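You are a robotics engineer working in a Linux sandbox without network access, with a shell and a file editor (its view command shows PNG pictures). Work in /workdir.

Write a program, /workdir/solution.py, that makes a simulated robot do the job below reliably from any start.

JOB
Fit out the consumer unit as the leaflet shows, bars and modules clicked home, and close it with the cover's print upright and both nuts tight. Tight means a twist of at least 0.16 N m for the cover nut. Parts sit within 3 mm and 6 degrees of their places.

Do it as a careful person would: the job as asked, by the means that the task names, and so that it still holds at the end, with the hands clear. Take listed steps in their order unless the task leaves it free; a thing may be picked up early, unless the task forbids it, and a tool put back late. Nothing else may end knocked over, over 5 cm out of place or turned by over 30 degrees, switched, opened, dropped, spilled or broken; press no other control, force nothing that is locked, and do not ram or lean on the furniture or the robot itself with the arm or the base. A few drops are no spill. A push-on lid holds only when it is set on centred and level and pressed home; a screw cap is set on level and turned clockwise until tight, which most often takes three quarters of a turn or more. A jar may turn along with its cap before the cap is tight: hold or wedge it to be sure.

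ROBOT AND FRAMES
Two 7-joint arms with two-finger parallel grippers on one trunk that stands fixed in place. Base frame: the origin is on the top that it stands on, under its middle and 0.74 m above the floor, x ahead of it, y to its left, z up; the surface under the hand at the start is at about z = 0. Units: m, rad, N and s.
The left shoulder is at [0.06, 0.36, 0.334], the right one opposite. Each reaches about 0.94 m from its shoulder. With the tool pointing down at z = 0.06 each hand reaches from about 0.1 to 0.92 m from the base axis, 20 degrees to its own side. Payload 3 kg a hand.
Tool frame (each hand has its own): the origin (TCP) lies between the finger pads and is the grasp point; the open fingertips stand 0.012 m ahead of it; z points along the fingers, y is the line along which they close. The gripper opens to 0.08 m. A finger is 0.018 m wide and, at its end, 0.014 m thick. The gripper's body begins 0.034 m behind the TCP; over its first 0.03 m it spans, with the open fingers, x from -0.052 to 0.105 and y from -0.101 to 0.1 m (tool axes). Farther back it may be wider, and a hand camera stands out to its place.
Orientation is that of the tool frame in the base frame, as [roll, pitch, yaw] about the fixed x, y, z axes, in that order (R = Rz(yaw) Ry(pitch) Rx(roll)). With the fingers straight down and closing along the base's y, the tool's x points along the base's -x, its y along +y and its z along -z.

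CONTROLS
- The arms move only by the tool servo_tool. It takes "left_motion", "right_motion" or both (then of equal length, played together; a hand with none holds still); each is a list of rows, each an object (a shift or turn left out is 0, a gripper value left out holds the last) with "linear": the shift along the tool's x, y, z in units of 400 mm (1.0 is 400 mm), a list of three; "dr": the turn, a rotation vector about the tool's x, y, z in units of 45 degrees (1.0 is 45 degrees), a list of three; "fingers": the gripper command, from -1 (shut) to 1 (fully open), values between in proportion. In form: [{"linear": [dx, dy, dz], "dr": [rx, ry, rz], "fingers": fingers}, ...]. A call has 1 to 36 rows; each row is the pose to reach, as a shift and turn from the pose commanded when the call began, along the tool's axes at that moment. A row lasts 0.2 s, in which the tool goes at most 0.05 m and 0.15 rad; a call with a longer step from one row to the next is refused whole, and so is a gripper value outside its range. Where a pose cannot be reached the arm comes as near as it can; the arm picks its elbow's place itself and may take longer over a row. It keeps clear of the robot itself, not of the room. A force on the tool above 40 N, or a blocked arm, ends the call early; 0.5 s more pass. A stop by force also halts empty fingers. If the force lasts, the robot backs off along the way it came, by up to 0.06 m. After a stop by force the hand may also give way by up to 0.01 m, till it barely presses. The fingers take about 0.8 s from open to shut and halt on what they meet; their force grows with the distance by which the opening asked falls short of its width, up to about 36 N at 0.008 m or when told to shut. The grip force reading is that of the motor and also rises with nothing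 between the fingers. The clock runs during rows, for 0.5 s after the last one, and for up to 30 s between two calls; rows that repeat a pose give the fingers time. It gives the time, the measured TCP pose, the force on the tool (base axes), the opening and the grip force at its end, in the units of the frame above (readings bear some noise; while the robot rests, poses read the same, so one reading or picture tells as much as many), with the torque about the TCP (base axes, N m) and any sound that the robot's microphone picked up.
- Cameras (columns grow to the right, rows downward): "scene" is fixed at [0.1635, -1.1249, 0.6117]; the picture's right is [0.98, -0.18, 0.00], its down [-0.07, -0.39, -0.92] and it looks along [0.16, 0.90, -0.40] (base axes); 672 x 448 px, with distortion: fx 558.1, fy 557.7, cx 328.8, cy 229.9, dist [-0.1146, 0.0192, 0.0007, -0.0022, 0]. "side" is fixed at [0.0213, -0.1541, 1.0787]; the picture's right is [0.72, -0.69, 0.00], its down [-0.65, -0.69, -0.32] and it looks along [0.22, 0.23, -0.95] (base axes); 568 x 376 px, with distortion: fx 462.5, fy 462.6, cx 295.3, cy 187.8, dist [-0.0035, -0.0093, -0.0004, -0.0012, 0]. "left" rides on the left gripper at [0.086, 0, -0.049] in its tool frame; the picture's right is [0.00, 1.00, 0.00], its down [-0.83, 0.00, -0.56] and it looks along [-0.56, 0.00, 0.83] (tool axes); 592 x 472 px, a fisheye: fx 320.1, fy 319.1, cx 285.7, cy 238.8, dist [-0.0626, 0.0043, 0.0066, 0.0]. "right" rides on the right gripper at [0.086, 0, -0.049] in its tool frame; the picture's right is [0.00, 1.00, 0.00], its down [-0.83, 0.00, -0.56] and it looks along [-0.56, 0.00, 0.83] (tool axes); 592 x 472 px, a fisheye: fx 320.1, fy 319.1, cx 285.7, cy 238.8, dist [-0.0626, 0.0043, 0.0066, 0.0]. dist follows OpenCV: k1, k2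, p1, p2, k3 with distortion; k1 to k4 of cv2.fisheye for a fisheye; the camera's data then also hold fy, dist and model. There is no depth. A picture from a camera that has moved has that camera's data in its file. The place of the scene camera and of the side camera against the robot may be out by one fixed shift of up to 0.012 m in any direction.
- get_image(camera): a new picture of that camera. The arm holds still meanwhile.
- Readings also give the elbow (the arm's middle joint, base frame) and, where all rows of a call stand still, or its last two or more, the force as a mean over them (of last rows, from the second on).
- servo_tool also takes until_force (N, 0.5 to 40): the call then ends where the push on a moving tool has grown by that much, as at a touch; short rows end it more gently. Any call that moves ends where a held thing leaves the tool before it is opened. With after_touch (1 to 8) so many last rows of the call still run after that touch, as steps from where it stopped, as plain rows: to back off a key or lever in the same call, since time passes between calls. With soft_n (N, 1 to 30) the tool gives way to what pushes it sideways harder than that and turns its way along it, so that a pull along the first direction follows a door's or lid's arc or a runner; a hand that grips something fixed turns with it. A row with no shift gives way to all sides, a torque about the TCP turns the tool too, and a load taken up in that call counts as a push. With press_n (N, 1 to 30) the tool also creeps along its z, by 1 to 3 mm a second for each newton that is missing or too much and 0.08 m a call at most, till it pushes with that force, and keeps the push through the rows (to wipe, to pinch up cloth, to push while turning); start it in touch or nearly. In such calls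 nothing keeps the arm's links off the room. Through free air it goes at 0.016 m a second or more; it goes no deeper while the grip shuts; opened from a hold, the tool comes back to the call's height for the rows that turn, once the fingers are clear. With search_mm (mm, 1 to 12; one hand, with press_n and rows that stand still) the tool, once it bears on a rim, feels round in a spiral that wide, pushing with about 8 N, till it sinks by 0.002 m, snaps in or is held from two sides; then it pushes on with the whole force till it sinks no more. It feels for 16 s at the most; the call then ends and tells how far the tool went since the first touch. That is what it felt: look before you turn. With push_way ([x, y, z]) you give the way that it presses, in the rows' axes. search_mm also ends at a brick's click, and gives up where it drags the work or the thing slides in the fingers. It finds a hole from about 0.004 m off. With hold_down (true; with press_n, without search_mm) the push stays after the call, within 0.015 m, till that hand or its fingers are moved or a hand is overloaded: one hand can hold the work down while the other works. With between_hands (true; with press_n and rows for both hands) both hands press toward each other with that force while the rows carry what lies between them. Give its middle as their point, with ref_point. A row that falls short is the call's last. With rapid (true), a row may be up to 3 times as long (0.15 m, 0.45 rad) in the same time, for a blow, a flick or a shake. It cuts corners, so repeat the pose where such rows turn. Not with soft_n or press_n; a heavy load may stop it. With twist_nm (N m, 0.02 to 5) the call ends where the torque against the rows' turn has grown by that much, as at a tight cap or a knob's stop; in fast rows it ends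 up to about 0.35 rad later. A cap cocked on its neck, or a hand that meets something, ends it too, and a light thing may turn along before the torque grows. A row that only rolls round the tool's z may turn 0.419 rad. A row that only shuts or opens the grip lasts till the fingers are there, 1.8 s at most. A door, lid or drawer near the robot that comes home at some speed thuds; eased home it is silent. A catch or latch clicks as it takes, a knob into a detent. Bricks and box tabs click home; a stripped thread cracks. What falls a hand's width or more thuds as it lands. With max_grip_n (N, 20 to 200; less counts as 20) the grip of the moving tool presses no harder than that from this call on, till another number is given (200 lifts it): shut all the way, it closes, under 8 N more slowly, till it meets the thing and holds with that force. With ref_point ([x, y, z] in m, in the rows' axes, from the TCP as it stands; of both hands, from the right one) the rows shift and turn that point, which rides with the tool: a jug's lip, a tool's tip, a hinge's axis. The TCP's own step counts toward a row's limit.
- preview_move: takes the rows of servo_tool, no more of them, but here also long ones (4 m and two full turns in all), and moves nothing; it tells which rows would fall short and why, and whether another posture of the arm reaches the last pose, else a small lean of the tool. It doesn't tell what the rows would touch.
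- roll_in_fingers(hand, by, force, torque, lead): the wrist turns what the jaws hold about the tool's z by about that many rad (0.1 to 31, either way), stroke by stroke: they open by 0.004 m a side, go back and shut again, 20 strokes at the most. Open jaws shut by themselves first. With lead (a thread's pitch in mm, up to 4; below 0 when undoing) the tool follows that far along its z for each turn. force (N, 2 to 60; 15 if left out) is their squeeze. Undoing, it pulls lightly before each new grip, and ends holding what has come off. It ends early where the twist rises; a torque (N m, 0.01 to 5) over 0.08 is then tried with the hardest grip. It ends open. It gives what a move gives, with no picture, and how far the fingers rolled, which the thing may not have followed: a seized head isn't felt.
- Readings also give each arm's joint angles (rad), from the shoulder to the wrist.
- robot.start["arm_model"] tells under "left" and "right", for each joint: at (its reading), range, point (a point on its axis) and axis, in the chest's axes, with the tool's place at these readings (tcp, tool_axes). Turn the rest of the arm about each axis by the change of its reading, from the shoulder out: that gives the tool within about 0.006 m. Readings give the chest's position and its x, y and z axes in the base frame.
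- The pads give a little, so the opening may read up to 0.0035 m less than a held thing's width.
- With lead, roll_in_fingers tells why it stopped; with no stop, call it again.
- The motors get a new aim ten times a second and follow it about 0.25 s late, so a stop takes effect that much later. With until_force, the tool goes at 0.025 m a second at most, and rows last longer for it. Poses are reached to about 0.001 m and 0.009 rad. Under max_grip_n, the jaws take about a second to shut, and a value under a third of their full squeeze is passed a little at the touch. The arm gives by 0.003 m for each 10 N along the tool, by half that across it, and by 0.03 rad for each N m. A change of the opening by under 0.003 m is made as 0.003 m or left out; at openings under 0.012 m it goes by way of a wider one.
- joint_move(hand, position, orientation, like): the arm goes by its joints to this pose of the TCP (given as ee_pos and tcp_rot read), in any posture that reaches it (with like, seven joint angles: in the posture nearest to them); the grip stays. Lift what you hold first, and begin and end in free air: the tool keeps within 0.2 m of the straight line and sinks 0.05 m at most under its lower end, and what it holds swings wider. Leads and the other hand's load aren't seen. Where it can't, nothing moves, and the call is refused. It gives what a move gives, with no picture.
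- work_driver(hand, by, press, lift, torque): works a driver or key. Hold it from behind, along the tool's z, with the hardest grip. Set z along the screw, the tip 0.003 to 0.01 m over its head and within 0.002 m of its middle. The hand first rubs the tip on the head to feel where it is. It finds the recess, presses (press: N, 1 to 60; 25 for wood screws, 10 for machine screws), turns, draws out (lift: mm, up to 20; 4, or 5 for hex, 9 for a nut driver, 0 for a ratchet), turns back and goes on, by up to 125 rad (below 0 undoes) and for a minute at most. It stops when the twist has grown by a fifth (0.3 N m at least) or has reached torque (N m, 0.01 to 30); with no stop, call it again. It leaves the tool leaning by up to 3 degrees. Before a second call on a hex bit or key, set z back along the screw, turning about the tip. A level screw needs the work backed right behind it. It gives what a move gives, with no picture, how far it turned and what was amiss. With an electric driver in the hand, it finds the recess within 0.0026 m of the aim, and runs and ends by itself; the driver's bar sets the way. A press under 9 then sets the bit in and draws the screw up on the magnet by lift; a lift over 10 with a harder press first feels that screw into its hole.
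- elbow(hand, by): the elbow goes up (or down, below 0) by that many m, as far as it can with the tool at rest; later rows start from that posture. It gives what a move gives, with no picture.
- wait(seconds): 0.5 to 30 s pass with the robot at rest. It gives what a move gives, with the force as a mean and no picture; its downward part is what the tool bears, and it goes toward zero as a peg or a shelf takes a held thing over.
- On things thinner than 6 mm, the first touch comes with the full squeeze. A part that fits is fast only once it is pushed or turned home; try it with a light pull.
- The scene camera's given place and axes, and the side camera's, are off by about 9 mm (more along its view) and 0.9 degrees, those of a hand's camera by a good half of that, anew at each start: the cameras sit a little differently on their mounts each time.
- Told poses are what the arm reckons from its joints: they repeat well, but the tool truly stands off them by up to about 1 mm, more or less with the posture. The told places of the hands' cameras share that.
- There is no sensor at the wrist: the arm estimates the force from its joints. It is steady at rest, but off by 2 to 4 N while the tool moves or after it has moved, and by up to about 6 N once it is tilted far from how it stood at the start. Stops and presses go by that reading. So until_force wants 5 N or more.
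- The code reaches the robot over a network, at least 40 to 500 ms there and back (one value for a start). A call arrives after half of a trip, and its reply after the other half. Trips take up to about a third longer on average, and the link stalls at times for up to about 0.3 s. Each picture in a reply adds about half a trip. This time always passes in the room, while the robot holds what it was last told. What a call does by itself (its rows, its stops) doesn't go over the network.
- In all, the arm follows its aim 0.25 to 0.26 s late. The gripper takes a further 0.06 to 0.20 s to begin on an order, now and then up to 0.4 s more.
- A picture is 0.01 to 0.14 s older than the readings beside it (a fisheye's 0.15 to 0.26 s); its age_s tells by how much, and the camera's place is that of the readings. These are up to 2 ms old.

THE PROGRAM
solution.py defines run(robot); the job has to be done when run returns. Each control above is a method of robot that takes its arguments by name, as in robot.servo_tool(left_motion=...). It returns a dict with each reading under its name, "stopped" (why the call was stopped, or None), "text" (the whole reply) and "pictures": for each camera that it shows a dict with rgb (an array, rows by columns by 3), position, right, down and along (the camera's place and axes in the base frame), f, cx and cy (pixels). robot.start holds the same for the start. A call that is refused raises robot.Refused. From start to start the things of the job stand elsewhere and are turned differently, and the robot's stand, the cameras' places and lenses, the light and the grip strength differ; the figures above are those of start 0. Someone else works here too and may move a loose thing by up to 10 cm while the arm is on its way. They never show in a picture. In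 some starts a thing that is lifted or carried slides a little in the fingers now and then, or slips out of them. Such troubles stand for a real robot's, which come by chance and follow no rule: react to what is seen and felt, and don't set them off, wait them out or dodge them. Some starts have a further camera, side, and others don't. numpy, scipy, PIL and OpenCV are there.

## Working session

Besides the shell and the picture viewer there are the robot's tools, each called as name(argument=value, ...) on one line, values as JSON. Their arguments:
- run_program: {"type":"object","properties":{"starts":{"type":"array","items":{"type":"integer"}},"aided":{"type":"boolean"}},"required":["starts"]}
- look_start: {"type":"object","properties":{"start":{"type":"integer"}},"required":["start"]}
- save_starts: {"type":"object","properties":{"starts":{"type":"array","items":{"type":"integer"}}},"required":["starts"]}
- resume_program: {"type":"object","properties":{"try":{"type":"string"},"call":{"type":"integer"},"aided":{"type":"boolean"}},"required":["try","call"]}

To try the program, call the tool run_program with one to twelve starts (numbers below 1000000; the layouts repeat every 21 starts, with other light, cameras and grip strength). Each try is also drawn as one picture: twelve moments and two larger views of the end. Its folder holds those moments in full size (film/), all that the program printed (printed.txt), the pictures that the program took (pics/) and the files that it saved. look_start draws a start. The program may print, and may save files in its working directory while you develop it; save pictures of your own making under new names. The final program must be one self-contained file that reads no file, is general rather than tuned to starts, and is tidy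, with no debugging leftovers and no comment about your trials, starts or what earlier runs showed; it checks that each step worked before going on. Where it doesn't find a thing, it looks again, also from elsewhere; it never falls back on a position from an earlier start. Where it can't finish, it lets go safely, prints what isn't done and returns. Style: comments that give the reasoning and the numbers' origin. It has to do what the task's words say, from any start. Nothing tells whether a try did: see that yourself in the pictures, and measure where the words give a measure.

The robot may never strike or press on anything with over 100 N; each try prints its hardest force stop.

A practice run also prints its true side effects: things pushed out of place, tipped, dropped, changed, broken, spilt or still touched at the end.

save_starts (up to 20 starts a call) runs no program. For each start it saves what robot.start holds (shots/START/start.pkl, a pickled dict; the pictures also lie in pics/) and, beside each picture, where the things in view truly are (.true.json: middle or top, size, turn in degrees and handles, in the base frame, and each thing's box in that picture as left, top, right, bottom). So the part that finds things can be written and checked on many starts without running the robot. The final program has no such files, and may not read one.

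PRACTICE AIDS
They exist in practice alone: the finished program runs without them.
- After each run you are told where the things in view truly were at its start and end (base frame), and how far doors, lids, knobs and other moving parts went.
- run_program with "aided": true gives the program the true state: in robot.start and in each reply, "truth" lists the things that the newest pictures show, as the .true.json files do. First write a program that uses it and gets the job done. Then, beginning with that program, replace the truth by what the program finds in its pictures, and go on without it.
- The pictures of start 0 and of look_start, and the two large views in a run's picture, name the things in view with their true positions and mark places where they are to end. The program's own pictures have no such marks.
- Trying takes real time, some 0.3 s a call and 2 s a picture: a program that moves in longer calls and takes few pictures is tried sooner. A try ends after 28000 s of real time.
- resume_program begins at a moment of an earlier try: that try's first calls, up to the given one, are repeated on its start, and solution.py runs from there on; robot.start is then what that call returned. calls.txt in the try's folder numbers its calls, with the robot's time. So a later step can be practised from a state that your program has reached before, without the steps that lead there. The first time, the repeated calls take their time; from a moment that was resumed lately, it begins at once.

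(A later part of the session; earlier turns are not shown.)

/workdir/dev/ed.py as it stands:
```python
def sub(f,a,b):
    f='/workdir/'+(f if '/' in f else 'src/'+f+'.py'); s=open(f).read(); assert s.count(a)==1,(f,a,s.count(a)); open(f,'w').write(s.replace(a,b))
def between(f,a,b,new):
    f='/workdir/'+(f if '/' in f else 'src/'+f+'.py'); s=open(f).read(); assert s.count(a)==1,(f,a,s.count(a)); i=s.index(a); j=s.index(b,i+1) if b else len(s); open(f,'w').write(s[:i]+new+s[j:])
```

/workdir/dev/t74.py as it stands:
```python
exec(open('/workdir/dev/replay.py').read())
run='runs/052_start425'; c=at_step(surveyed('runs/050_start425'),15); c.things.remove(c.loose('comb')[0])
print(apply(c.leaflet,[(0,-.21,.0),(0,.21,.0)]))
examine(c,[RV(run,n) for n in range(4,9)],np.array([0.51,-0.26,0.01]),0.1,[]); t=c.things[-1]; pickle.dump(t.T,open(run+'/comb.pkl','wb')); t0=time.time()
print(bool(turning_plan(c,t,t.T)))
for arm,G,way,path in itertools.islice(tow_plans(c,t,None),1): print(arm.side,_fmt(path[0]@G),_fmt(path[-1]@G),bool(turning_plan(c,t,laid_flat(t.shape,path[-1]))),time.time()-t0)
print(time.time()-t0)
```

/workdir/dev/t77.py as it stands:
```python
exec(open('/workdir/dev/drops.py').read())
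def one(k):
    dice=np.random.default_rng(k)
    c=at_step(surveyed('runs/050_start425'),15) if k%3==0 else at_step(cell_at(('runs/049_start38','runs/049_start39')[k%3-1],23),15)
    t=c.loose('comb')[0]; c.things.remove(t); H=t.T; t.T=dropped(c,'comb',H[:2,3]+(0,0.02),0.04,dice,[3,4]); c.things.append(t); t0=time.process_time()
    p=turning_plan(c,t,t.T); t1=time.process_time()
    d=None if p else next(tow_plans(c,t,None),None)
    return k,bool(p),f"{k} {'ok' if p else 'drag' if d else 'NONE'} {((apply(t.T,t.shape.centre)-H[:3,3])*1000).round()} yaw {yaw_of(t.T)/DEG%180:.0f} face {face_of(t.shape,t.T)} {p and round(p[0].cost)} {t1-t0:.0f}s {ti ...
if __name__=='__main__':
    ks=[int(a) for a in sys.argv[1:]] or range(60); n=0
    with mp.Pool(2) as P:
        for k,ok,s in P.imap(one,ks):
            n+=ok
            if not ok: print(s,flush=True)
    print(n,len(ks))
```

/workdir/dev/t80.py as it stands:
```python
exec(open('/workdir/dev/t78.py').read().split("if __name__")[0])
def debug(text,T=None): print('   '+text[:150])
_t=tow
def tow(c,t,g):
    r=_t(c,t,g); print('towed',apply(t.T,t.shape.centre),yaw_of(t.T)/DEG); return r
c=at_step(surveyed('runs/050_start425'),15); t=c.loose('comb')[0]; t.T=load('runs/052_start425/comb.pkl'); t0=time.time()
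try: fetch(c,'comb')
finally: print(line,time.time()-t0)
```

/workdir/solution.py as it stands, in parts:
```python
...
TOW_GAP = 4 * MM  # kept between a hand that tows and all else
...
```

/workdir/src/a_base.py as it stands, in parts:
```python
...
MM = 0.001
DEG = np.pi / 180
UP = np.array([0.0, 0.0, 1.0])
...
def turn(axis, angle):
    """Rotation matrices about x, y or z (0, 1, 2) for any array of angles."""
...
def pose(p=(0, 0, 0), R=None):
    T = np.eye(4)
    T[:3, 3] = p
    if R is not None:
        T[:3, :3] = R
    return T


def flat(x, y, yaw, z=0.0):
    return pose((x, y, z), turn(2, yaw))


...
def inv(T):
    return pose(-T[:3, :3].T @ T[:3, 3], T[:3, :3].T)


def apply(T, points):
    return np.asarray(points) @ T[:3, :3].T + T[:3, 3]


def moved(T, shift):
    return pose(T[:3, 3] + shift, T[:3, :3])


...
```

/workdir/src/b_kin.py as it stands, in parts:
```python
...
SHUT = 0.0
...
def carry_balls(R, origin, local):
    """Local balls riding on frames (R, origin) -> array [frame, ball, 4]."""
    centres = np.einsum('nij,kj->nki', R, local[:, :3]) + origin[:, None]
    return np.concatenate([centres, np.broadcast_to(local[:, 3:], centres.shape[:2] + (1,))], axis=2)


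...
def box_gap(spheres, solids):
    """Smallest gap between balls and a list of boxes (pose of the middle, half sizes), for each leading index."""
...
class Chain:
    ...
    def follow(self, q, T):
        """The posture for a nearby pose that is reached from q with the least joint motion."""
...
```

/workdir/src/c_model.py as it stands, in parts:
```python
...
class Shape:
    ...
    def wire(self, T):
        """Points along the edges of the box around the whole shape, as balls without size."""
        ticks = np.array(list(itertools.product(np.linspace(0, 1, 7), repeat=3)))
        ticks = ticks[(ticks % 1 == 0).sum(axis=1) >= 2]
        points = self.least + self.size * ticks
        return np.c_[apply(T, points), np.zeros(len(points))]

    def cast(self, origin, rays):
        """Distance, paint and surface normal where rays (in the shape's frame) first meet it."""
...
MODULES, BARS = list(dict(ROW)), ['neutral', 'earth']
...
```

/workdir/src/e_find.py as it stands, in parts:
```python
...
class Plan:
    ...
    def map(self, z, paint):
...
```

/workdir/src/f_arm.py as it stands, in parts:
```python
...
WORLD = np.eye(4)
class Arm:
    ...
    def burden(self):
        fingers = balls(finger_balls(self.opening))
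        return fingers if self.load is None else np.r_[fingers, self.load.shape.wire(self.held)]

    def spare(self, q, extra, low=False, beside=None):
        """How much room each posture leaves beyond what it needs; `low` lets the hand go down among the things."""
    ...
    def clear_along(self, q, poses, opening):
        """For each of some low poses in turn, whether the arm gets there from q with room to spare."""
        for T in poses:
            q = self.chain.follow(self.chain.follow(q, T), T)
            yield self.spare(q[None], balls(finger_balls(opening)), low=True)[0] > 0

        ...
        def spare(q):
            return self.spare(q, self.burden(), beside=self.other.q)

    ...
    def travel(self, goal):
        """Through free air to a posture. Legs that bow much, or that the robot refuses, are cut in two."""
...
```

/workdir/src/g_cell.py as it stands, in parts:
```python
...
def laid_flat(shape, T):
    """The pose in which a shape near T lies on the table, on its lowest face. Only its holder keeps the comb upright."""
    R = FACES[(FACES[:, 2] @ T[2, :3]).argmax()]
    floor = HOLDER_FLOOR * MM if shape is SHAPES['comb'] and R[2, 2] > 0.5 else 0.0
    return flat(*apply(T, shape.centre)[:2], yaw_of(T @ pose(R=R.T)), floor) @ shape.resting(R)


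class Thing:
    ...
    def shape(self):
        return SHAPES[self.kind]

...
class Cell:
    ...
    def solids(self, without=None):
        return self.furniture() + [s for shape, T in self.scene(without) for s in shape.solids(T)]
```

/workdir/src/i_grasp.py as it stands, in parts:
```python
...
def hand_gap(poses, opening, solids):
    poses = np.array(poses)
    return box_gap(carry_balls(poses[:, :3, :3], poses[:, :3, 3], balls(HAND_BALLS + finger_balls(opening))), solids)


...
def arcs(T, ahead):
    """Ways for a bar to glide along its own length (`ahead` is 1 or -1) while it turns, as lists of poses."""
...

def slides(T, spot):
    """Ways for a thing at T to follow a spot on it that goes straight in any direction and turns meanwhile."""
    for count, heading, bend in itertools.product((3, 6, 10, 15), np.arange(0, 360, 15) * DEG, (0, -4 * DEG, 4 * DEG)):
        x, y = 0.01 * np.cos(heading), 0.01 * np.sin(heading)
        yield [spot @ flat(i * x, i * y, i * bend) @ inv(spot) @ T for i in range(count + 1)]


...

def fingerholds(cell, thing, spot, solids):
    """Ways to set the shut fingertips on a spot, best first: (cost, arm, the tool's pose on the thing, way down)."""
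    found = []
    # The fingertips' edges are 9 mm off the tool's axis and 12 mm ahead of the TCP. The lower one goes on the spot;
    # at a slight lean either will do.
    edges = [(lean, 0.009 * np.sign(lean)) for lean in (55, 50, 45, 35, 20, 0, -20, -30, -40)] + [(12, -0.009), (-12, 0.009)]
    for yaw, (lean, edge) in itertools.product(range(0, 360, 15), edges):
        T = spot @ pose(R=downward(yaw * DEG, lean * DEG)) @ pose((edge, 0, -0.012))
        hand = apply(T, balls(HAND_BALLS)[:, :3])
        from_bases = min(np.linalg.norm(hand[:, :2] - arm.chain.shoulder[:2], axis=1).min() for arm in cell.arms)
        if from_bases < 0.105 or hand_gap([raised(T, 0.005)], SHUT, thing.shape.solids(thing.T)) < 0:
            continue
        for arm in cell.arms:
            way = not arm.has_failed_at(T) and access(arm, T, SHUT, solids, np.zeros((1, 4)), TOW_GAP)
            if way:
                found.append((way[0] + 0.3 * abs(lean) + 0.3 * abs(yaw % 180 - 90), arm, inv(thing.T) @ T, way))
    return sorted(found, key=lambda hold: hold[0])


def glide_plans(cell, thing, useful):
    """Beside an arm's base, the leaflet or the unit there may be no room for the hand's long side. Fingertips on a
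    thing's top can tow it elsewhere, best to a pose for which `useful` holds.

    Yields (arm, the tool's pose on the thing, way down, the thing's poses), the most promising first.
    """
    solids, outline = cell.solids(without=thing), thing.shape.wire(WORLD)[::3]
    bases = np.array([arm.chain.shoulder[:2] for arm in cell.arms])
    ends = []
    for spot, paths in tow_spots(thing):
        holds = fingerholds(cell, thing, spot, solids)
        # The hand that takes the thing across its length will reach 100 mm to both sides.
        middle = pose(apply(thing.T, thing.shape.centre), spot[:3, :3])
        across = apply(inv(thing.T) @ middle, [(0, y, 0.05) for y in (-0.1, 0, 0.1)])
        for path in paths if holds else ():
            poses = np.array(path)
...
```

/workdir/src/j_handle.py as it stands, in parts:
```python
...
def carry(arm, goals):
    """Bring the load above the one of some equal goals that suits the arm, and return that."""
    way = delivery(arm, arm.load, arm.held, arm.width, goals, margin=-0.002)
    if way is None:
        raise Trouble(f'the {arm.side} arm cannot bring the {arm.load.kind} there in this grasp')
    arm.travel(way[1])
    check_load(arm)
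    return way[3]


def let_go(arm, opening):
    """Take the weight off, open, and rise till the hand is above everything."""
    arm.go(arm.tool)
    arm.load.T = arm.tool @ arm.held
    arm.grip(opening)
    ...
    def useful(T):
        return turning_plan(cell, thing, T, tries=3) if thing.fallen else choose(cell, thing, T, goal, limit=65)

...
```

```bash
cd /workdir; python3 - <<'E'
exec(open('/workdir/dev/ed.py').read())
between('i_grasp','def slides(T, spot):','def fingerholds','''def slides(T, middle, clear):
    """The shortest ways, in steps of 7 mm and 7 degrees about its middle, on which a thing at T can slide through `clear`
    poses. One in 27 is enough to choose from."""
    paths, front, own = {(0, 0, 0): [T]}, [(0, 0, 0)], inv(middle) @ T
    for _ in range(21):
        steps = {node: last for last in sorted(front, key=lambda last: -np.dot(last, last))
                 for node in itertools.product(*((i - 1, i, i + 1) for i in last)) if node not in paths and abs(node[2]) < 10}
        poses = np.array([middle @ flat(7 * MM * x, 7 * MM * y, 7 * DEG * yaw) @ own for x, y, yaw in steps] + [T])
        for (node, last), P, free in zip(steps.items(), poses, clear(poses)):
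            paths[node] = paths[last] + [P] if free else None
        front = [node for node in steps if paths[node]]
    return [path for node, path in paths.items() if path and any(node) and not any(i % 3 for i in node)]


def top_spots(thing):
    """Level poses on top of a thing's main body, with x along it: in its middle and, if it is long, near its ends."""
    body, half = max(thing.shape.solids(thing.T), key=lambda box: box[1].prod())
    along, spots = body[:3, half.argmax()] * half.max(), []
    for share in (0, -0.8, 0.8) if half.max() > 0.02 else (0,):
        above = body[:3, 3] + share * along + UP
        depth = thing.shape.cast(apply(inv(thing.T), above), -thing.T[2:3, :3])[0][0]
        spots.append(pose(above - depth * UP, turn(2, np.arctan2(along[1], along[0]))))
    return spots


''')
sub('i_grasp','def fingerholds(cell, thing, spot, solids):\n    """Ways to set the shut fingertips on a spot,','def fingerholds(cell, thing, spots, solids):\n    """Ways to set the shut fingertips on some spots,')
sub('i_grasp','for yaw, (lean, edge) in itertools.product(range(0, 360, 15), edges):','for spot, yaw, (lean, edge) in itertools.product(spots, range(0, 360, 15), edges):')
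between('i_grasp','''    solids, outline = cell.solids(without=thing), thing.shape.wire(WORLD)[::3]
    bases''',None,'''    solids, spots = cell.solids(without=thing), top_spots(thing)
    near = [s for s in solids[1:] if box_gap(np.r_[spots[0][:3, 3], 0.3][None], [s]) < 0]
    bases = np.array([arm.chain.shoulder[:2] for arm in cell.arms])

    def room(poses, points=thing.shape.wire(WORLD)[::3]):
        points = carry_balls(poses[:, :3, :3], poses[:, :3, 3], points)
        from_bases = np.linalg.norm(points[..., None, :2] - bases, axis=-1).min(axis=(1, 2)) - 0.075
        return np.minimum.reduce([from_bases] + [box_gap(points, [s]) for s in near])

    def clear(poses):
        """No nearer to other things, nor to the table's edge, than is safe or than the thing already is."""
        poses = np.array([thing.T, *poses])
        inside = np.array([cv2.pointPolygonTest(cell.table, tuple(map(float, T[:2, 3])), True) for T in poses])
        gaps = room(poses)
        return ((gaps > min(gaps[0] - MM, (2 if thing.fallen else 8) * MM)) & (inside >= min(inside[0] - 0.01, 0.02)))[1:]

    def merit(path):
        """The hand that takes the thing across its length will reach 100 mm to both sides."""
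        end, side = np.array(path[-1:]), [(0, y, 0.035) for y in (-0.1, -0.05, 0, 0.05, 0.1)]
        free = [room(end, np.c_[apply(inv(thing.T) @ spot, side), np.zeros(5)])[0] for spot in spots]
        return min(free[0], 0.075) + min(max(free), 0.03) + 0.5 * min(room(end)[0], 0.03) - 0.0005 * len(path)

    if thing.kind in BARS and not thing.fallen:  # only lengthwise and by its front end, or it would topple
        groups = [([thing.T @ pose((ahead * 0.03, 0, 0.022))], [path for path in arcs(thing.T, ahead) if clear(path).all()])
                  for ahead in (-1, 1)]
    else:
        groups = [(spots, slides(thing.T, spots[0], clear))]
    ends = []
    for places, paths in groups:
        holds = fingerholds(cell, thing, places, solids)
        ends += [(path, holds) for path in paths if holds]
    ends.sort(key=lambda end: -merit(end[0]))
    # If no hold lasts all the way to a useful pose, the rest is done with another.
    for choosy, share in ((True, 1), (True, 0.6), (True, 0.3), (False, 1)):
        for path, holds in ends[:100]:
            part = path[:max(int(share * len(path)), 3)]
            tows = (hold for hold in holds if hand_gap(part @ hold[2], SHUT, solids).min() > TOW_GAP
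                    and all(hold[1].clear_along(hold[3][1], [hold[3][2], *(part @ hold[2])], SHUT)))
            tow = next(tows, None)
            if tow and (not choosy or useful(laid_flat(thing.shape, path[-1]))):
                yield tow[1:] + (part,)
''')
sub('j_handle','''there in this grasp')
    arm.travel(way[1])
''','''there in this grasp')
    # Between the unit and the leaflet there is no room for a hand, so things from back there go round in front.
    behind = (inv(arm.cell.unit) @ arm.aim @ arm.held)[1, 3]
    if behind > 0.09:
        front = moved(arm.aim, -(behind + 0.03) * arm.cell.unit[:3, 1])
        q = arm.chain.follow(arm.chain.follow(arm.q, front), front)
        if arm.spare(q[None], arm.burden())[0] > 0:
            arm.travel(q)
    arm.travel(way[1])
''')
E
(python3 dev/t74.py; python3 dev/t77.py 5 19 52) & python3 dev/t80.py 2>&1 | tail -20; wait
```

```text
[[ 0.5238 -0.3198 -0.0002]
 [ 0.5419  0.0998  0.0002]]
   examine comb 1.59 0.83 [ 0.517 -0.255  0.004] [-0.    0.99  0.12] 
False
right [ 511.1 -257.6   17.9] yaw -166.0 tilt 12.0 [ 510.5 -292.6   17.9] yaw -166.0 tilt 12.0 False 10.31836223602295
10.318741083145142
towed [ 0.5164 -0.2898  0.004 ] 89.03351404169385
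towed [ 0.5357 -0.3951  0.004 ] 89.03351404169385
   turn comb right cost 125 w 0.011 [ 539.5 -461.2   16. ] yaw 89.0 tilt 15.0 -> [ 405. -388.  128.] yaw 90.0 tilt 75.0
   choice right cost 27 q [-0.4  0.4  0.   1.9  0.2  2.2  0.2] [ 413.4 -432.7  100. ] yaw 150.0 tilt 81.0
['[drag 6]', '[drag 16]', 'com:r125', '>', 'com:r27'] 42.01228046417236
5 drag [-32. -33.   1.] yaw 100 face None None 1s 26s
19 drag [-15.  60.   8.] yaw 22 face None None 1s 18s
52 drag [-33.  30.  -1.] yaw 88 face 3 None 0s 10s
0 3
```

```bash
cd /workdir; wc -l src/*; ls runs | tail -20; ls dev
```

```text
     7 src/_head.txt
    90 src/a_base.py
   139 src/b_kin.py
   191 src/c_model.py
   168 src/d_vision.py
    74 src/e_find.py
   197 src/e_search.py
   196 src/f_arm.py
   119 src/g_cell.py
   357 src/h_survey.py
   261 src/i_grasp.py
    93 src/i_turn.py
   324 src/j_handle.py
   167 src/k_seat.py
   134 src/l_close.py
    78 src/y_run.py
  2595 total
046_start18
047_start31
047_start32
047_start33
047_start34
048_start28
048_start29
048_start36
048_start37
048_start38
048_start40
049_start38
049_start39
050_start106
050_start20
050_start213
050_start322
050_start425
050_start534
052_start425
ba0.py
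ba1.py
cal0.pkl
cam.py
cases.py
dims.py
dr.sh
drops.py
e1.py
e2.py
e3.py
e4.py
e5.py
ed.py
final.py
final_046.py
final_prewrap.py
hook.py
lay.pkl
leaflet.npy
lg.sh
lib0.py
lib1.py
lint.py
m1.py
m2.py
m3.py
m4.py
m5.py
meas.py
mk.sh
replay.py
rv.py
sheet.py
src_before_wrap
stock0.pkl
stock1.pkl
stock10.pkl
stock12.pkl
stock17.pkl
stock3.pkl
stock4.pkl
stock5.pkl
stock6.pkl
stock7.pkl
stock8.pkl
stock9.pkl
sum.sh
t10.py
t11.py
t12.py
t13.py
t14.py
t15.py
t16.py
t17.py
t18.py
t2.py
t20.py
t21.py
t22.py
t23.py
t24.py
t25.py
t26.py
t27.py
t28.py
t3.py
t30.py
t31.py
t32.py
t33.py
t34.py
t35.py
t36.py
t37.py
t38.py
t39.py
t4.py
t40.py
t41.py
t42.py
t43.py
t44.py
t45.py
t46.py
t5.py
t50.py
t51.py
t52.py
t53.py
t54.py
t55.py
t56.py
t57.py
t58.py
t59.py
t6.py
t60.py
t61.py
t62.py
t63.py
t64.py
t65.py
t66.py
t7.py
t70.py
t71.py
t72.py
t73.py
t74.py
t75.py
t76.py
t77.py
t78.py
t79.py
t8.py
t80.py
t9.py
t_kin.py
truth.py
v0.py
vis.py
wrap.py
zoom.py
```

```bash
cd /workdir; cat src/_head.txt src/a_base* src/b_kin* src/c_model*
```

```text
"""Fits out a consumer unit and closes it, with two arms and their hand cameras.

The hand cameras are first calibrated on the unit itself. All parts are then found by matching box models to the
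pictures. Each part is measured again before it is taken and while it is held, and goes home by feel; a click, a
depth, a twist or a new picture confirms every step. What slips or has been moved is looked for, stood up and
taken again.
"""
import collections
import contextlib
import functools
import itertools

import cv2
import numpy as np
from scipy.ndimage import gaussian_filter1d
from scipy.optimize import least_squares
from scipy.spatial.transform import Rotation

MM = 0.001
DEG = np.pi / 180
UP = np.array([0.0, 0.0, 1.0])


class Trouble(Exception):
    """A step did not work; the caller may try it again another way."""


class Hopeless(Exception):
    """Trying again has been of no use."""


class NoWay(Trouble):
    """An arm cannot get to a posture; nothing has been touched."""


# ---------------------------------------------------------------- poses (4 x 4 matrices)

def turn(axis, angle):
    """Rotation matrices about x, y or z (0, 1, 2) for any array of angles."""
    angle = np.asarray(angle, float)
    i, j = (axis + 1) % 3, (axis + 2) % 3
    R = np.zeros(angle.shape + (3, 3))
    R[..., axis, axis] = 1
    R[..., i, i] = R[..., j, j] = np.cos(angle)
    R[..., j, i] = np.sin(angle)
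    R[..., i, j] = -R[..., j, i]
    return R


def pose(p=(0, 0, 0), R=None):
    T = np.eye(4)
    T[:3, 3] = p
    if R is not None:
        T[:3, :3] = R
    return T


def flat(x, y, yaw, z=0.0):
    return pose((x, y, z), turn(2, yaw))


def twist(v):
    """The pose for a shift v[:3] and a rotation vector v[3:]."""
    return pose(v[:3], cv2.Rodrigues(np.array(v[3:6], float))[0])


def untwist(T):
    return np.r_[T[:3, 3], Rotation.from_matrix(T[:3, :3]).as_rotvec()]


def inv(T):
    return pose(-T[:3, :3].T @ T[:3, 3], T[:3, :3].T)


def apply(T, points):
    return np.asarray(points) @ T[:3, :3].T + T[:3, 3]


def moved(T, shift):
    return pose(T[:3, 3] + shift, T[:3, :3])


def raised(T, dz):
    return moved(T, UP * dz)


def yaw_of(T):
    return np.arctan2(T[1, 0], T[0, 0])


def wrap(angle, period=2 * np.pi):
    return (angle + period / 2) % period - period / 2


def downward(yaw, lean=0.0):
    """Tool pointing down with its camera toward `yaw`; a positive lean lifts the camera's side."""
    return turn(2, yaw) @ turn(1, -lean) @ np.diag([1.0, -1.0, -1.0])


# ---------------------------------------------------------------- kinematics and clearance

# Link lengths, as the distances between the axes in robot.start["arm_model"].
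UPPER, FORE, CRANK, WRIST, REACH = 0.316, 0.384, 0.0825, 0.088, 0.2072

# Balls (x, y, z, radius in mm) that fill the right arm's links; the left arm is its mirror image.
BASE_BALLS = [(-50, y, -300, 75) for y in (-25, 25)] + [(0, 0, z, 82 if z < -280 else 65) for z in range(-320, -90, 35)]
SHOULDER_BALLS = [(0, -15, -95, 60), (0, -40, -50, 60), (0, -70, 0, 60), (0, 0, 0, 60), (0, 70, 0, 60)]
UPPER_BALLS = [(0, 0, 70, 72), (0, 0, 130, 62), (0, 0, 185, 60), (0, 0, 235, 60), (40, 25, 275, 60),
               (82, 55, 316, 56), (82, -55, 316, 56)]
FORE_BALLS = [(0, 0, -330, 68), (0, 0, -270, 60), (0, 0, -220, 58), (0, 45, -170, 45), (0, 80, -120, 35),
              (0, 80, -65, 42), (0, 80, 0, 50), (0, 0, 0, 50)]
WRIST_BALLS = [(-45, -15, 0, 55), (-88, 0, -38, 47), (-88, 0, 15, 47)]
# The hand, in the tool frame: flange and its button, body, the box on -x, the camera on its stalk.
HAND_BALLS = ([(0, 0, -140, 46), (0, 0, -110, 42), (-42, -42, -125, 30)]
              + [(0, y, -75, 29) for y in range(-72, 73, 36)] + [(0, y, -51, 17) for y in range(-88, 89, 22)]
              + [(-37, y, z, 18) for y in (-8, 8) for z in (-56, -70)]
              + [(91, 0, -56, 19), (68, 0, -68, 10), (48, 0, -80, 10)])
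SHUT = 0.0
OPEN = 0.08


def finger_balls(opening):
    """Each finger is 18 mm wide and 14 thick up to 6 mm behind the TCP, and spreads outward from there."""
    rows = (7.5, 12.5, 10.5, 1.5), (2.5, 7, 5.5, 7), (2.5, 7, -2, 7.5), (2.5, 11, -13, 8.5), (2.5, 16, -26, 10)
    return [(edge * x, side * (opening / MM / 2 + y), z, r) for side in (-1, 1) for edge in (-1, 1) for x, y, z, r in rows]


def balls(rows):
    return np.array(rows, float).reshape(-1, 4) * MM


def carry_balls(R, origin, local):
    """Local balls riding on frames (R, origin) -> array [frame, ball, 4]."""
    centres = np.einsum('nij,kj->nki', R, local[:, :3]) + origin[:, None]
    return np.concatenate([centres, np.broadcast_to(local[:, 3:], centres.shape[:2] + (1,))], axis=2)


def ball_gap(a, b):
    """Smallest gap between two sets of balls, for each leading index."""
    apart = np.linalg.norm(a[..., :, None, :3] - b[..., None, :, :3], axis=-1)
    return (apart - a[..., :, None, 3] - b[..., None, :, 3]).min(axis=(-1, -2))


def box_gap(spheres, solids):
    """Smallest gap between balls and a list of boxes (pose of the middle, half sizes), for each leading index."""
    poses, halves = np.array([s[0] for s in solids]), np.array([s[1] for s in solids])
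    local = (spheres[..., None, :, :3] - poses[:, None, :3, 3]) @ poses[:, :3, :3]
    out = np.abs(local) - halves[:, None]
    apart = np.linalg.norm(np.maximum(out, 0), axis=-1) + np.minimum(out.max(axis=-1), 0)
    return (apart - spheres[..., None, :, 3]).min(axis=(-1, -2))


def solid(T, x0, x1, y0, y1, z0, z1):
    """A box given by its bounds in mm in the frame T."""
    low, high = np.array([x0, y0, z0]) * MM, np.array([x1, y1, z1]) * MM
    return T @ pose((low + high) / 2), (high - low) / 2


class Chain:
    """One arm's geometry. The joints turn about z, y, z, y, z, y, z of the stretched, upright arm."""

    def __init__(self, start, side):
        model = start['arm_model'][side]
        self.limits = np.array(model['range'])
        self.shoulder = np.array(start['chest position']) + model['point'][0]
        self.mirror = np.array([1.0, 1.0 if side == 'right' else -1.0, 1.0])

    def frames(self, q):
        """Axes and origins of shoulder, upper arm, forearm, wrist and tool, before mirroring."""
        R1 = turn(2, q[:, 0])
        R3 = R1 @ turn(1, q[:, 1]) @ turn(2, q[:, 2])
        R4 = R3 @ turn(1, q[:, 3])
        R5 = R4 @ turn(2, q[:, 4])
        R6 = R5 @ turn(1, q[:, 5])
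        wrist = R3 @ [CRANK, 0, UPPER] + R4 @ [-CRANK, 0, FORE]
        zero = np.zeros_like(wrist)
        return (R1, zero), (R3, zero), (R5, wrist), (R6, wrist), (R6 @ turn(2, q[:, 6]), wrist + R6 @ [-WRIST, 0, REACH])

    def tool(self, q):
        R, p = self.frames(np.array([q]))[-1]
        return pose(p[0] * self.mirror + self.shoulder, R[0] * np.outer(self.mirror, self.mirror))

    def body(self, q, extra):
        """Balls of trunk, upper arm, forearm, wrist and hand; `extra` are fingers and load in the tool frame."""
        frames = self.frames(q)
        hand = np.r_[balls(HAND_BALLS), extra * np.r_[self.mirror, 1]]
        still = np.broadcast_to(np.eye(3), frames[0][0].shape), frames[0][1]
        local = [balls(b) for b in (BASE_BALLS, SHOULDER_BALLS, UPPER_BALLS, FORE_BALLS, WRIST_BALLS)] + [hand]
        parts = [carry_balls(*f, b) * np.r_[self.mirror, 1] + np.r_[self.shoulder, 0]
                 for f, b in zip((still,) + frames, local)]
        return [np.concatenate(parts[:2], axis=1)] + parts[2:]

    def postures(self, T, count=72):
        """All postures that reach T, in closed form, for `count` angles of the last joint."""
        R = T[:3, :3] * np.outer(self.mirror, self.mirror)
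        hub = (T[:3, 3] - self.shoulder) * self.mirror - REACH * R[:, 2]
        q7 = np.arange(count) * 2 * np.pi / count - np.arctan2(hub @ R[:, 1], hub @ R[:, 0])
        R6 = R @ turn(2, -q7)
        v = np.einsum('nij,ni->nj', R6, hub + WRIST * R6[:, :, 0])
        a, b = np.hypot(CRANK, UPPER), np.hypot(CRANK, FORE)
        with np.errstate(invalid='ignore'):
            bend = np.arccos(((v * v).sum(1) - a * a - b * b) / (2 * a * b))
            q4 = np.arctan2(CRANK, UPPER) + np.arctan2(CRANK, FORE) + bend
            v4 = turn(1, -q4) @ [CRANK, 0, UPPER] + [-CRANK, 0, FORE]
            swing = np.arcsin(-v[:, 1] / v4[:, 0])
        found = []
        for q5 in (swing, np.pi - swing):
            q6 = np.arctan2(v4[:, 0] * np.cos(q5), v4[:, 2]) - np.arctan2(v[:, 0], v[:, 2])
            R3 = R6 @ turn(1, -q6) @ turn(2, -q5) @ turn(1, -q4)
            for s in (1, -1):
                found.append(np.c_[np.arctan2(s * R3[:, 1, 2], s * R3[:, 0, 2]), s * np.arccos(np.clip(R3[:, 2, 2], -1, 1)),
                                   np.arctan2(s * R3[:, 2, 1], -s * R3[:, 2, 0]), q4, q5, q6, q7])
        middle = self.limits.mean(axis=1)
        q = np.concatenate(found)
        q = wrap(q[np.isfinite(q).all(axis=1)] - middle) + middle
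        return q[self.slack(q) > 0]

    def follow(self, q, T):
        """The posture for a nearby pose that is reached from q with the least joint motion."""
        for _ in range(3):
            R, p = self.frames(q + np.r_[np.zeros((1, 7)), 1e-5 * np.eye(7)])[-1]
            slopes = np.c_[p[1:] - p[0], 0.2 * Rotation.from_matrix(R[1:] @ R[0].T).as_rotvec()].T / 1e-5
            spin = Rotation.from_matrix(T[:3, :3] * np.outer(self.mirror, self.mirror) @ R[0].T).as_rotvec()
            miss = np.r_[(T[:3, 3] - self.shoulder) * self.mirror - p[0], 0.2 * spin]
            q = q + slopes.T @ np.linalg.solve(slopes @ slopes.T + 1e-5 * np.eye(6), miss)
        return q

    def slack(self, q):
        """How far the joint nearest to its end is from it."""
        return np.minimum(q - self.limits[:, 0], self.limits[:, 1] - q).min(axis=-1)

    def own_gap(self, body):
        trunk, upper, fore, wrist, hand = body
        far = np.concatenate([fore[:, 3:], wrist, hand], axis=1)
        return np.minimum.reduce([ball_gap(far, trunk), ball_gap(far[:, 3:], upper[:, :4]),
                                  ball_gap(hand[:, 3:], fore[:, :6]) + 0.01])


# ---------------------------------------------------------------- the things of the job

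# Colours of upward faces after white balance, with the floor of the case as 1.
PAINT = {'case': (1, 1, 1), 'light': (1.28, 1.28, 1.28), 'white': (1.45, 1.45, 1.45), 'dark': (0.44, 0.44, 0.44),
         'black': (0.36, 0.35, 0.35), 'hole': (0.25, 0.24, 0.23), 'slate': (0.92, 0.93, 0.96),
         'red': (1.1, 0.38, 0.35), 'yellow': (1.33, 1.07, 0.27), 'purple': (0.65, 0.46, 0.9), 'blue': (0.35, 0.6, 1.2),
         'green': (0.35, 0.87, 0.47), 'orange': (1.42, 0.73, 0.39), 'navy': (0.27, 0.33, 0.62), 'moss': (0.28, 0.56, 0.26),
         'brass': (1.25, 1.0, 0.5), 'copper': (1.1, 0.5, 0.18), 'nut': (1.1, 0.78, 0.25),
         'knurl': (1.35, 0.87, 0.22), 'bore': (0.22, 0.14, 0.04), 'wood': (1.0, 0.84, 0.57),
         'board': (1.0, 0.93, 0.78), 'hidden': (0, 0, 0)}
PAINTS = list(PAINT)
COLOURS = np.array([PAINT[name] for name in PAINTS], np.float32)
SIDE_SHADE = np.array([0.63, 0.61, 0.56])  # upright faces get less light, partly off the wood

# All measures are in mm, taken from calibrated hand-camera pictures. In a thing's own frame x runs to the
# right and y away from the viewer as the leaflet shows it, and z = 0 is its underside.
PITCH = 18.0
RAIL_SEAT, POCKET_SEAT, NOTCH_SEAT, HOLDER_FLOOR = 22.0, 25.0, 21.0, 5.0
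SHOULDER, NOSE, LEVER = 44.5, 66.0, 73.0
STUD_X, POST_TOP, STUD_TOP = 134.0, 78.0, 92.0
POCKET_X, POCKET_Y, NOTCH_X, WALL_Y, SLOT_Y = 60.0, 62.0, 60.0, -88.5, -36.5
WALL_TOP, COVER_TOP, NUT_TOP, TOOTH = 45.0, 37.6, 18.0, 10.0
# The leaflet's row, from the end stop to the right; the strip in the case repeats it.
ROW = [('red', -99), ('yellow', -63), ('purple', -36), ('blue', -18), ('blue', 0), ('black', 18), ('green', 36),
       ('green', 54), ('orange', 72), ('blank', 90), ('blank', 108)]


def block(paint, x, y, half_x, half_y, z0, z1, round_=False, edges=True):
    return x - half_x, y - half_y, z0, x + half_x, y + half_y, z1, PAINTS.index(paint), round_, edges


def patch(paint, x, y, half_x, half_y, z, round_=False, edges=True):
    return block(paint, x, y, half_x, half_y, z - 0.1, z, round_, edges)


class Shape:
    """Upright boxes and cylinders with their paint: enough to predict a picture and to keep clear of the thing."""

    def __init__(self, blocks):
        self.rows = rows = np.array(blocks, float)
        self.low, self.high = rows[:, :3] * MM, rows[:, 3:6] * MM
        self.paint, self.round, self.edged = rows[:, 6].astype(int), rows[:, 7] > 0, rows[:, 8] > 0
        self.middle, self.half = (self.low + self.high) / 2, (self.high - self.low) / 2
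        self.bulky = self.half[:, 2] > 0.5 * MM
        self.radius = np.linalg.norm(np.abs(self.middle) + self.half, axis=1).max()
        self.least, self.most = self.low.min(axis=0), self.high.max(axis=0)
        self.centre, self.size = (self.least + self.most) / 2, self.most - self.least

    def shifted(self, by):
        return self.rows + np.r_[by / MM, by / MM, 0, 0, 0]

    def solids(self, T):
        return [(T @ pose(m), h) for m, h in zip(self.middle[self.bulky], self.half[self.bulky])]

    def bounds(self, T):
        return T @ pose(self.centre), self.size / 2

    def resting(self, R):
        """The pose in which the shape, turned by R, lies on the table with its middle over the origin."""
        return pose(UP * (np.abs(R[2]) @ self.size / 2), R) @ pose(-self.centre)

    def wire(self, T):
        """Points along the edges of the box around the whole shape, as balls without size."""
        ticks = np.array(list(itertools.product(np.linspace(0, 1, 7), repeat=3)))
        ticks = ticks[(ticks % 1 == 0).sum(axis=1) >= 2]
        points = self.least + self.size * ticks
        return np.c_[apply(T, points), np.zeros(len(points))]

    def cast(self, origin, rays):
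        """Distance, paint and surface normal where rays (in the shape's frame) first meet it."""
        origin = np.broadcast_to(origin, rays.shape)
        rays = np.where(np.abs(rays) < 1e-9, 1e-9, rays)
        a, b = (self.low - origin[:, None]) / rays[:, None], (self.high - origin[:, None]) / rays[:, None]
        enter, leave = np.minimum(a, b), np.maximum(a, b)
        if self.round.any():
            off, way = origin[:, None, :2] - self.middle[self.round, :2], rays[:, None, :2]
            square = (way ** 2).sum(-1)
            mid = -(off * way).sum(-1) / square
            spare = (self.half[self.round, 0] ** 2 - ((off + mid[..., None] * way) ** 2).sum(-1)) / square
            span = np.sign(spare) * np.sqrt(np.abs(spare))
            enter[:, self.round, :2], leave[:, self.round, :2] = (mid - span)[..., None], (mid + span)[..., None]
        near = enter.max(axis=2)
        near[(near > leave.min(axis=2)) | (near < 0)] = np.inf
        every, first = np.arange(len(rays)), near.argmin(axis=1)
        face = np.eye(3)[enter[every, first].argmax(axis=1)]
        return near[every, first], self.paint[first], -face * np.sign(rays)

    def outline(self, eye, step):
        """Points along the edges and their directions; a cylinder's flanks are where `eye` sees them."""
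        points, ways = [], []
        for m, h, is_round, bulky in zip(*(a[self.edged] for a in (self.middle, self.half, self.round, self.bulky))):
            lines = []
            if is_round:
                angles = np.linspace(0, 2 * np.pi, max(8, int(2 * np.pi * h[0] / step)), endpoint=False)
                radial = np.c_[np.cos(angles), np.sin(angles), 0 * angles]
                for level in (1, -1)[:1 + bulky]:
                    points.append(m + radial * h[0] + level * UP * h[2])
                    ways.append(np.cross(UP, radial))
                across = np.cross(UP, eye - m)
                lines = [(m + s * h[0] * across / np.linalg.norm(across), 2) for s in (-1, 1) if bulky]
            else:
                for signs in itertools.product((-1, 0, 1), repeat=3):
                    if signs.count(0) == 1 and (bulky or signs[2] == 1):
                        lines.append((m + h * signs, signs.index(0)))
            for centre, axis in lines:
                count = int(np.clip(2 * h[axis] / step, 1, 30))
                way = np.tile(np.eye(3)[axis], (count, 1))
                points.append(centre + way * ((np.arange(count) + 1) / (count + 1) * 2 - 1)[:, None] * h[axis])
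                ways.append(way)
        return np.concatenate(points), np.concatenate(ways)


def module_shape(colour):
    poles = (-PITCH / 2, PITCH / 2) if colour in ('red', 'yellow') else (0,)
    half = len(poles) * PITCH / 2 - 0.2
    blocks = [block('light', 0, 0, half, 41, 6, SHOULDER), block('light', 0, 0, half, 22.5, SHOULDER, NOSE)]
    blocks += [block('light', 0, y, half, 11.5, 0, 6, edges=False) for y in (-29.5, 29.5)]
    blocks += [patch('hole', x, SLOT_Y, 4.25, 1.75, SHOULDER + 0.15) for x in poles]
    if colour == 'blank':
        return Shape(blocks)
    blocks += [patch('dark', x, y, 3.75, 3.75, SHOULDER + 0.4, True) for x in poles for y in (32, -28.5)]
    blocks.append(patch(colour, 0, 13.5, half - 0.75, 7.5, NOSE + 0.9))
    if colour == 'orange':
        return Shape(blocks + [block(colour, 0, -8, 6, 6, NOSE, 70, True)])
    return Shape(blocks + [patch('dark', 0, -7, half - 2.5, 9, NOSE + 0.9),
                           block(colour, 0, -11.75, half - 2.8, 3.25, NOSE, LEVER, edges=False)])


def unit_shape():
    blocks = [block('board', 0, 0, 157, 102, 0, 12, edges=False), block('case', 0, 0, 142, 87, 12, 15, edges=False),
              block('case', 0, -WALL_Y, 145, 1.5, 12, 45), block('case', 0, WALL_Y, 47, 1.5, 12, 45),
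              block('case', 2, 0, 120, 12.5, 15, 20.5, edges=False), block('black', -119.5, 0, 2, 21, 15, 49, edges=False),
              patch('white', 0, -55, 117.5, 8, 15.2, edges=False)]
    for s, colour in ((-1, 'blue'), (1, 'green')):
        blocks += [block('case', s * 143.5, 0, 1.5, 87, 12, 45), block('case', s * 109, WALL_Y, 36, 1.5, 12, 45),
                   block('case', s * NOTCH_X, WALL_Y, 13, 1.5, 12, NOTCH_SEAT, edges=False),
                   block('case', 2, s * 15, 120, 2.5, 15, 27.5, edges=False),
                   block('light', s * STUD_X, 0, 6, 6, 15, POST_TOP, True, False),
                   block('light', s * STUD_X, 0, 2.5, 2.5, POST_TOP, STUD_TOP, True, False),
                   block('case', s * POCKET_X, POCKET_Y, 44, 8, 15, POCKET_SEAT, edges=False),
                   patch(colour, s * POCKET_X, POCKET_Y, 41, 6, POCKET_SEAT + 0.1)]
        for r in (-1, 1):
            blocks += [block('case', s * POCKET_X, POCKET_Y + r * 9.25, 46.5, 1.25, 15, 28, edges=False),
                       block('case', s * POCKET_X + r * 45.25, POCKET_Y, 1.25, 8, 15, 28, edges=False)]
    blocks += [patch('dark', x, 0, 8, 2.5, 20.6) for x in range(-100, 101, 40)]
    blocks += [patch('slate' if colour == 'blank' else colour, x, -55, 17 if x < -50 else 8, 7, 15.3) for colour, x in ROW]
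    return Shape(blocks)


def bar_shape(colour, shaded):
    """The ledge beside the brass lies in its shade."""
    return Shape([block(colour, 0, 0, 43, 7, 0, 14), patch(shaded, 0, 0, 43, 7, 14.05, edges=False),
                  block('brass', 0, 0, 40, 4, 14, 22)])


def cover_shape():
    blocks = [patch('yellow', -100, -68, 7, 7, COVER_TOP + 0.2, True, False)]
    for s in (-1, 1):
        blocks += [block('white', 0, s * 56.8, 145.5, 33.6, COVER_TOP - 3, COVER_TOP),
                   block('white', s * 131.85, 0, 13.65, 23.2, COVER_TOP - 3, COVER_TOP),
                   block('white', 0, s * 88.9, 145.5, 1.5, 0, COVER_TOP - 3, edges=False),
                   block('white', s * 144, 0, 1.5, 87, 0, COVER_TOP - 3, edges=False),
                   block('light', 0, s * 60, 24, 6, COVER_TOP, 55),
                   patch('hole', s * STUD_X, 0, 3.5, 3.5, COVER_TOP + 0.1, True)]
    return Shape(blocks)


MODULES, BARS = list(dict(ROW)), ['neutral', 'earth']
SHAPES = {colour: module_shape(colour) for colour in MODULES}
SHAPES.update(
    unit=unit_shape(), cover=cover_shape(), neutral=bar_shape('blue', 'navy'), earth=bar_shape('green', 'moss'),
    inlet=Shape([block('black', 0, y, 15.2, 2.3, 0.9, 24) for y in (-4.5, 4.5)] + [block('black', 0, 0, 12, 2.2, 0.9, 24)]),
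    comb=Shape([block('slate', 0, 0, 62, 4, 10, 21)] + [block('copper', x, 0, 3.2, 0.9, 0, 10) for x in range(-54, 55, 18)]),
    holder=Shape([block('wood', 0, y, 57, 8, -HOLDER_FLOOR, TOOTH, edges=False) for y in (-10, 10)]),
    nut=Shape([block('knurl', 0, 0, 10, 10, 6, NUT_TOP, True), block('knurl', 0, 0, 5.3, 5.3, 0, 6, True),
               patch('nut', 0, 0, 9.9, 9.9, NUT_TOP + 0.05, True, False), patch('bore', 0, 0, 2.8, 2.8, NUT_TOP + 0.1, True),
               patch('bore', 0, 0, 2.8, 2.8, 0, True)]))
# The leaflet's board, with z along it from its foot; it leans back by 30 degrees on a light stand 140 mm deep.
LEAFLET, LEANING = Shape([block('white', 1, 0, 1, 210, 7, 307)]), pose(R=turn(1, 30 * DEG))
TABLE_END = 600  # to either side of the unit
TABLE = Shape([block('wood', 400, 0, 450, 750, -40, 0, edges=False)])


def hand_shape(opening):
    """What the hand hides from its own camera, with a little to spare."""
    y = opening / MM / 2
    return Shape([block('hidden', 0, 0, 22, 104, -100, -32)]
                 + [block('hidden', 0, s * (y + 7.5), 10.5, 8.3, -12, 13.5) for s in (-1, 1)]
                 + [block('hidden', 0, s * (y + 15), 12, 14, -36, -7) for s in (-1, 1)])
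```

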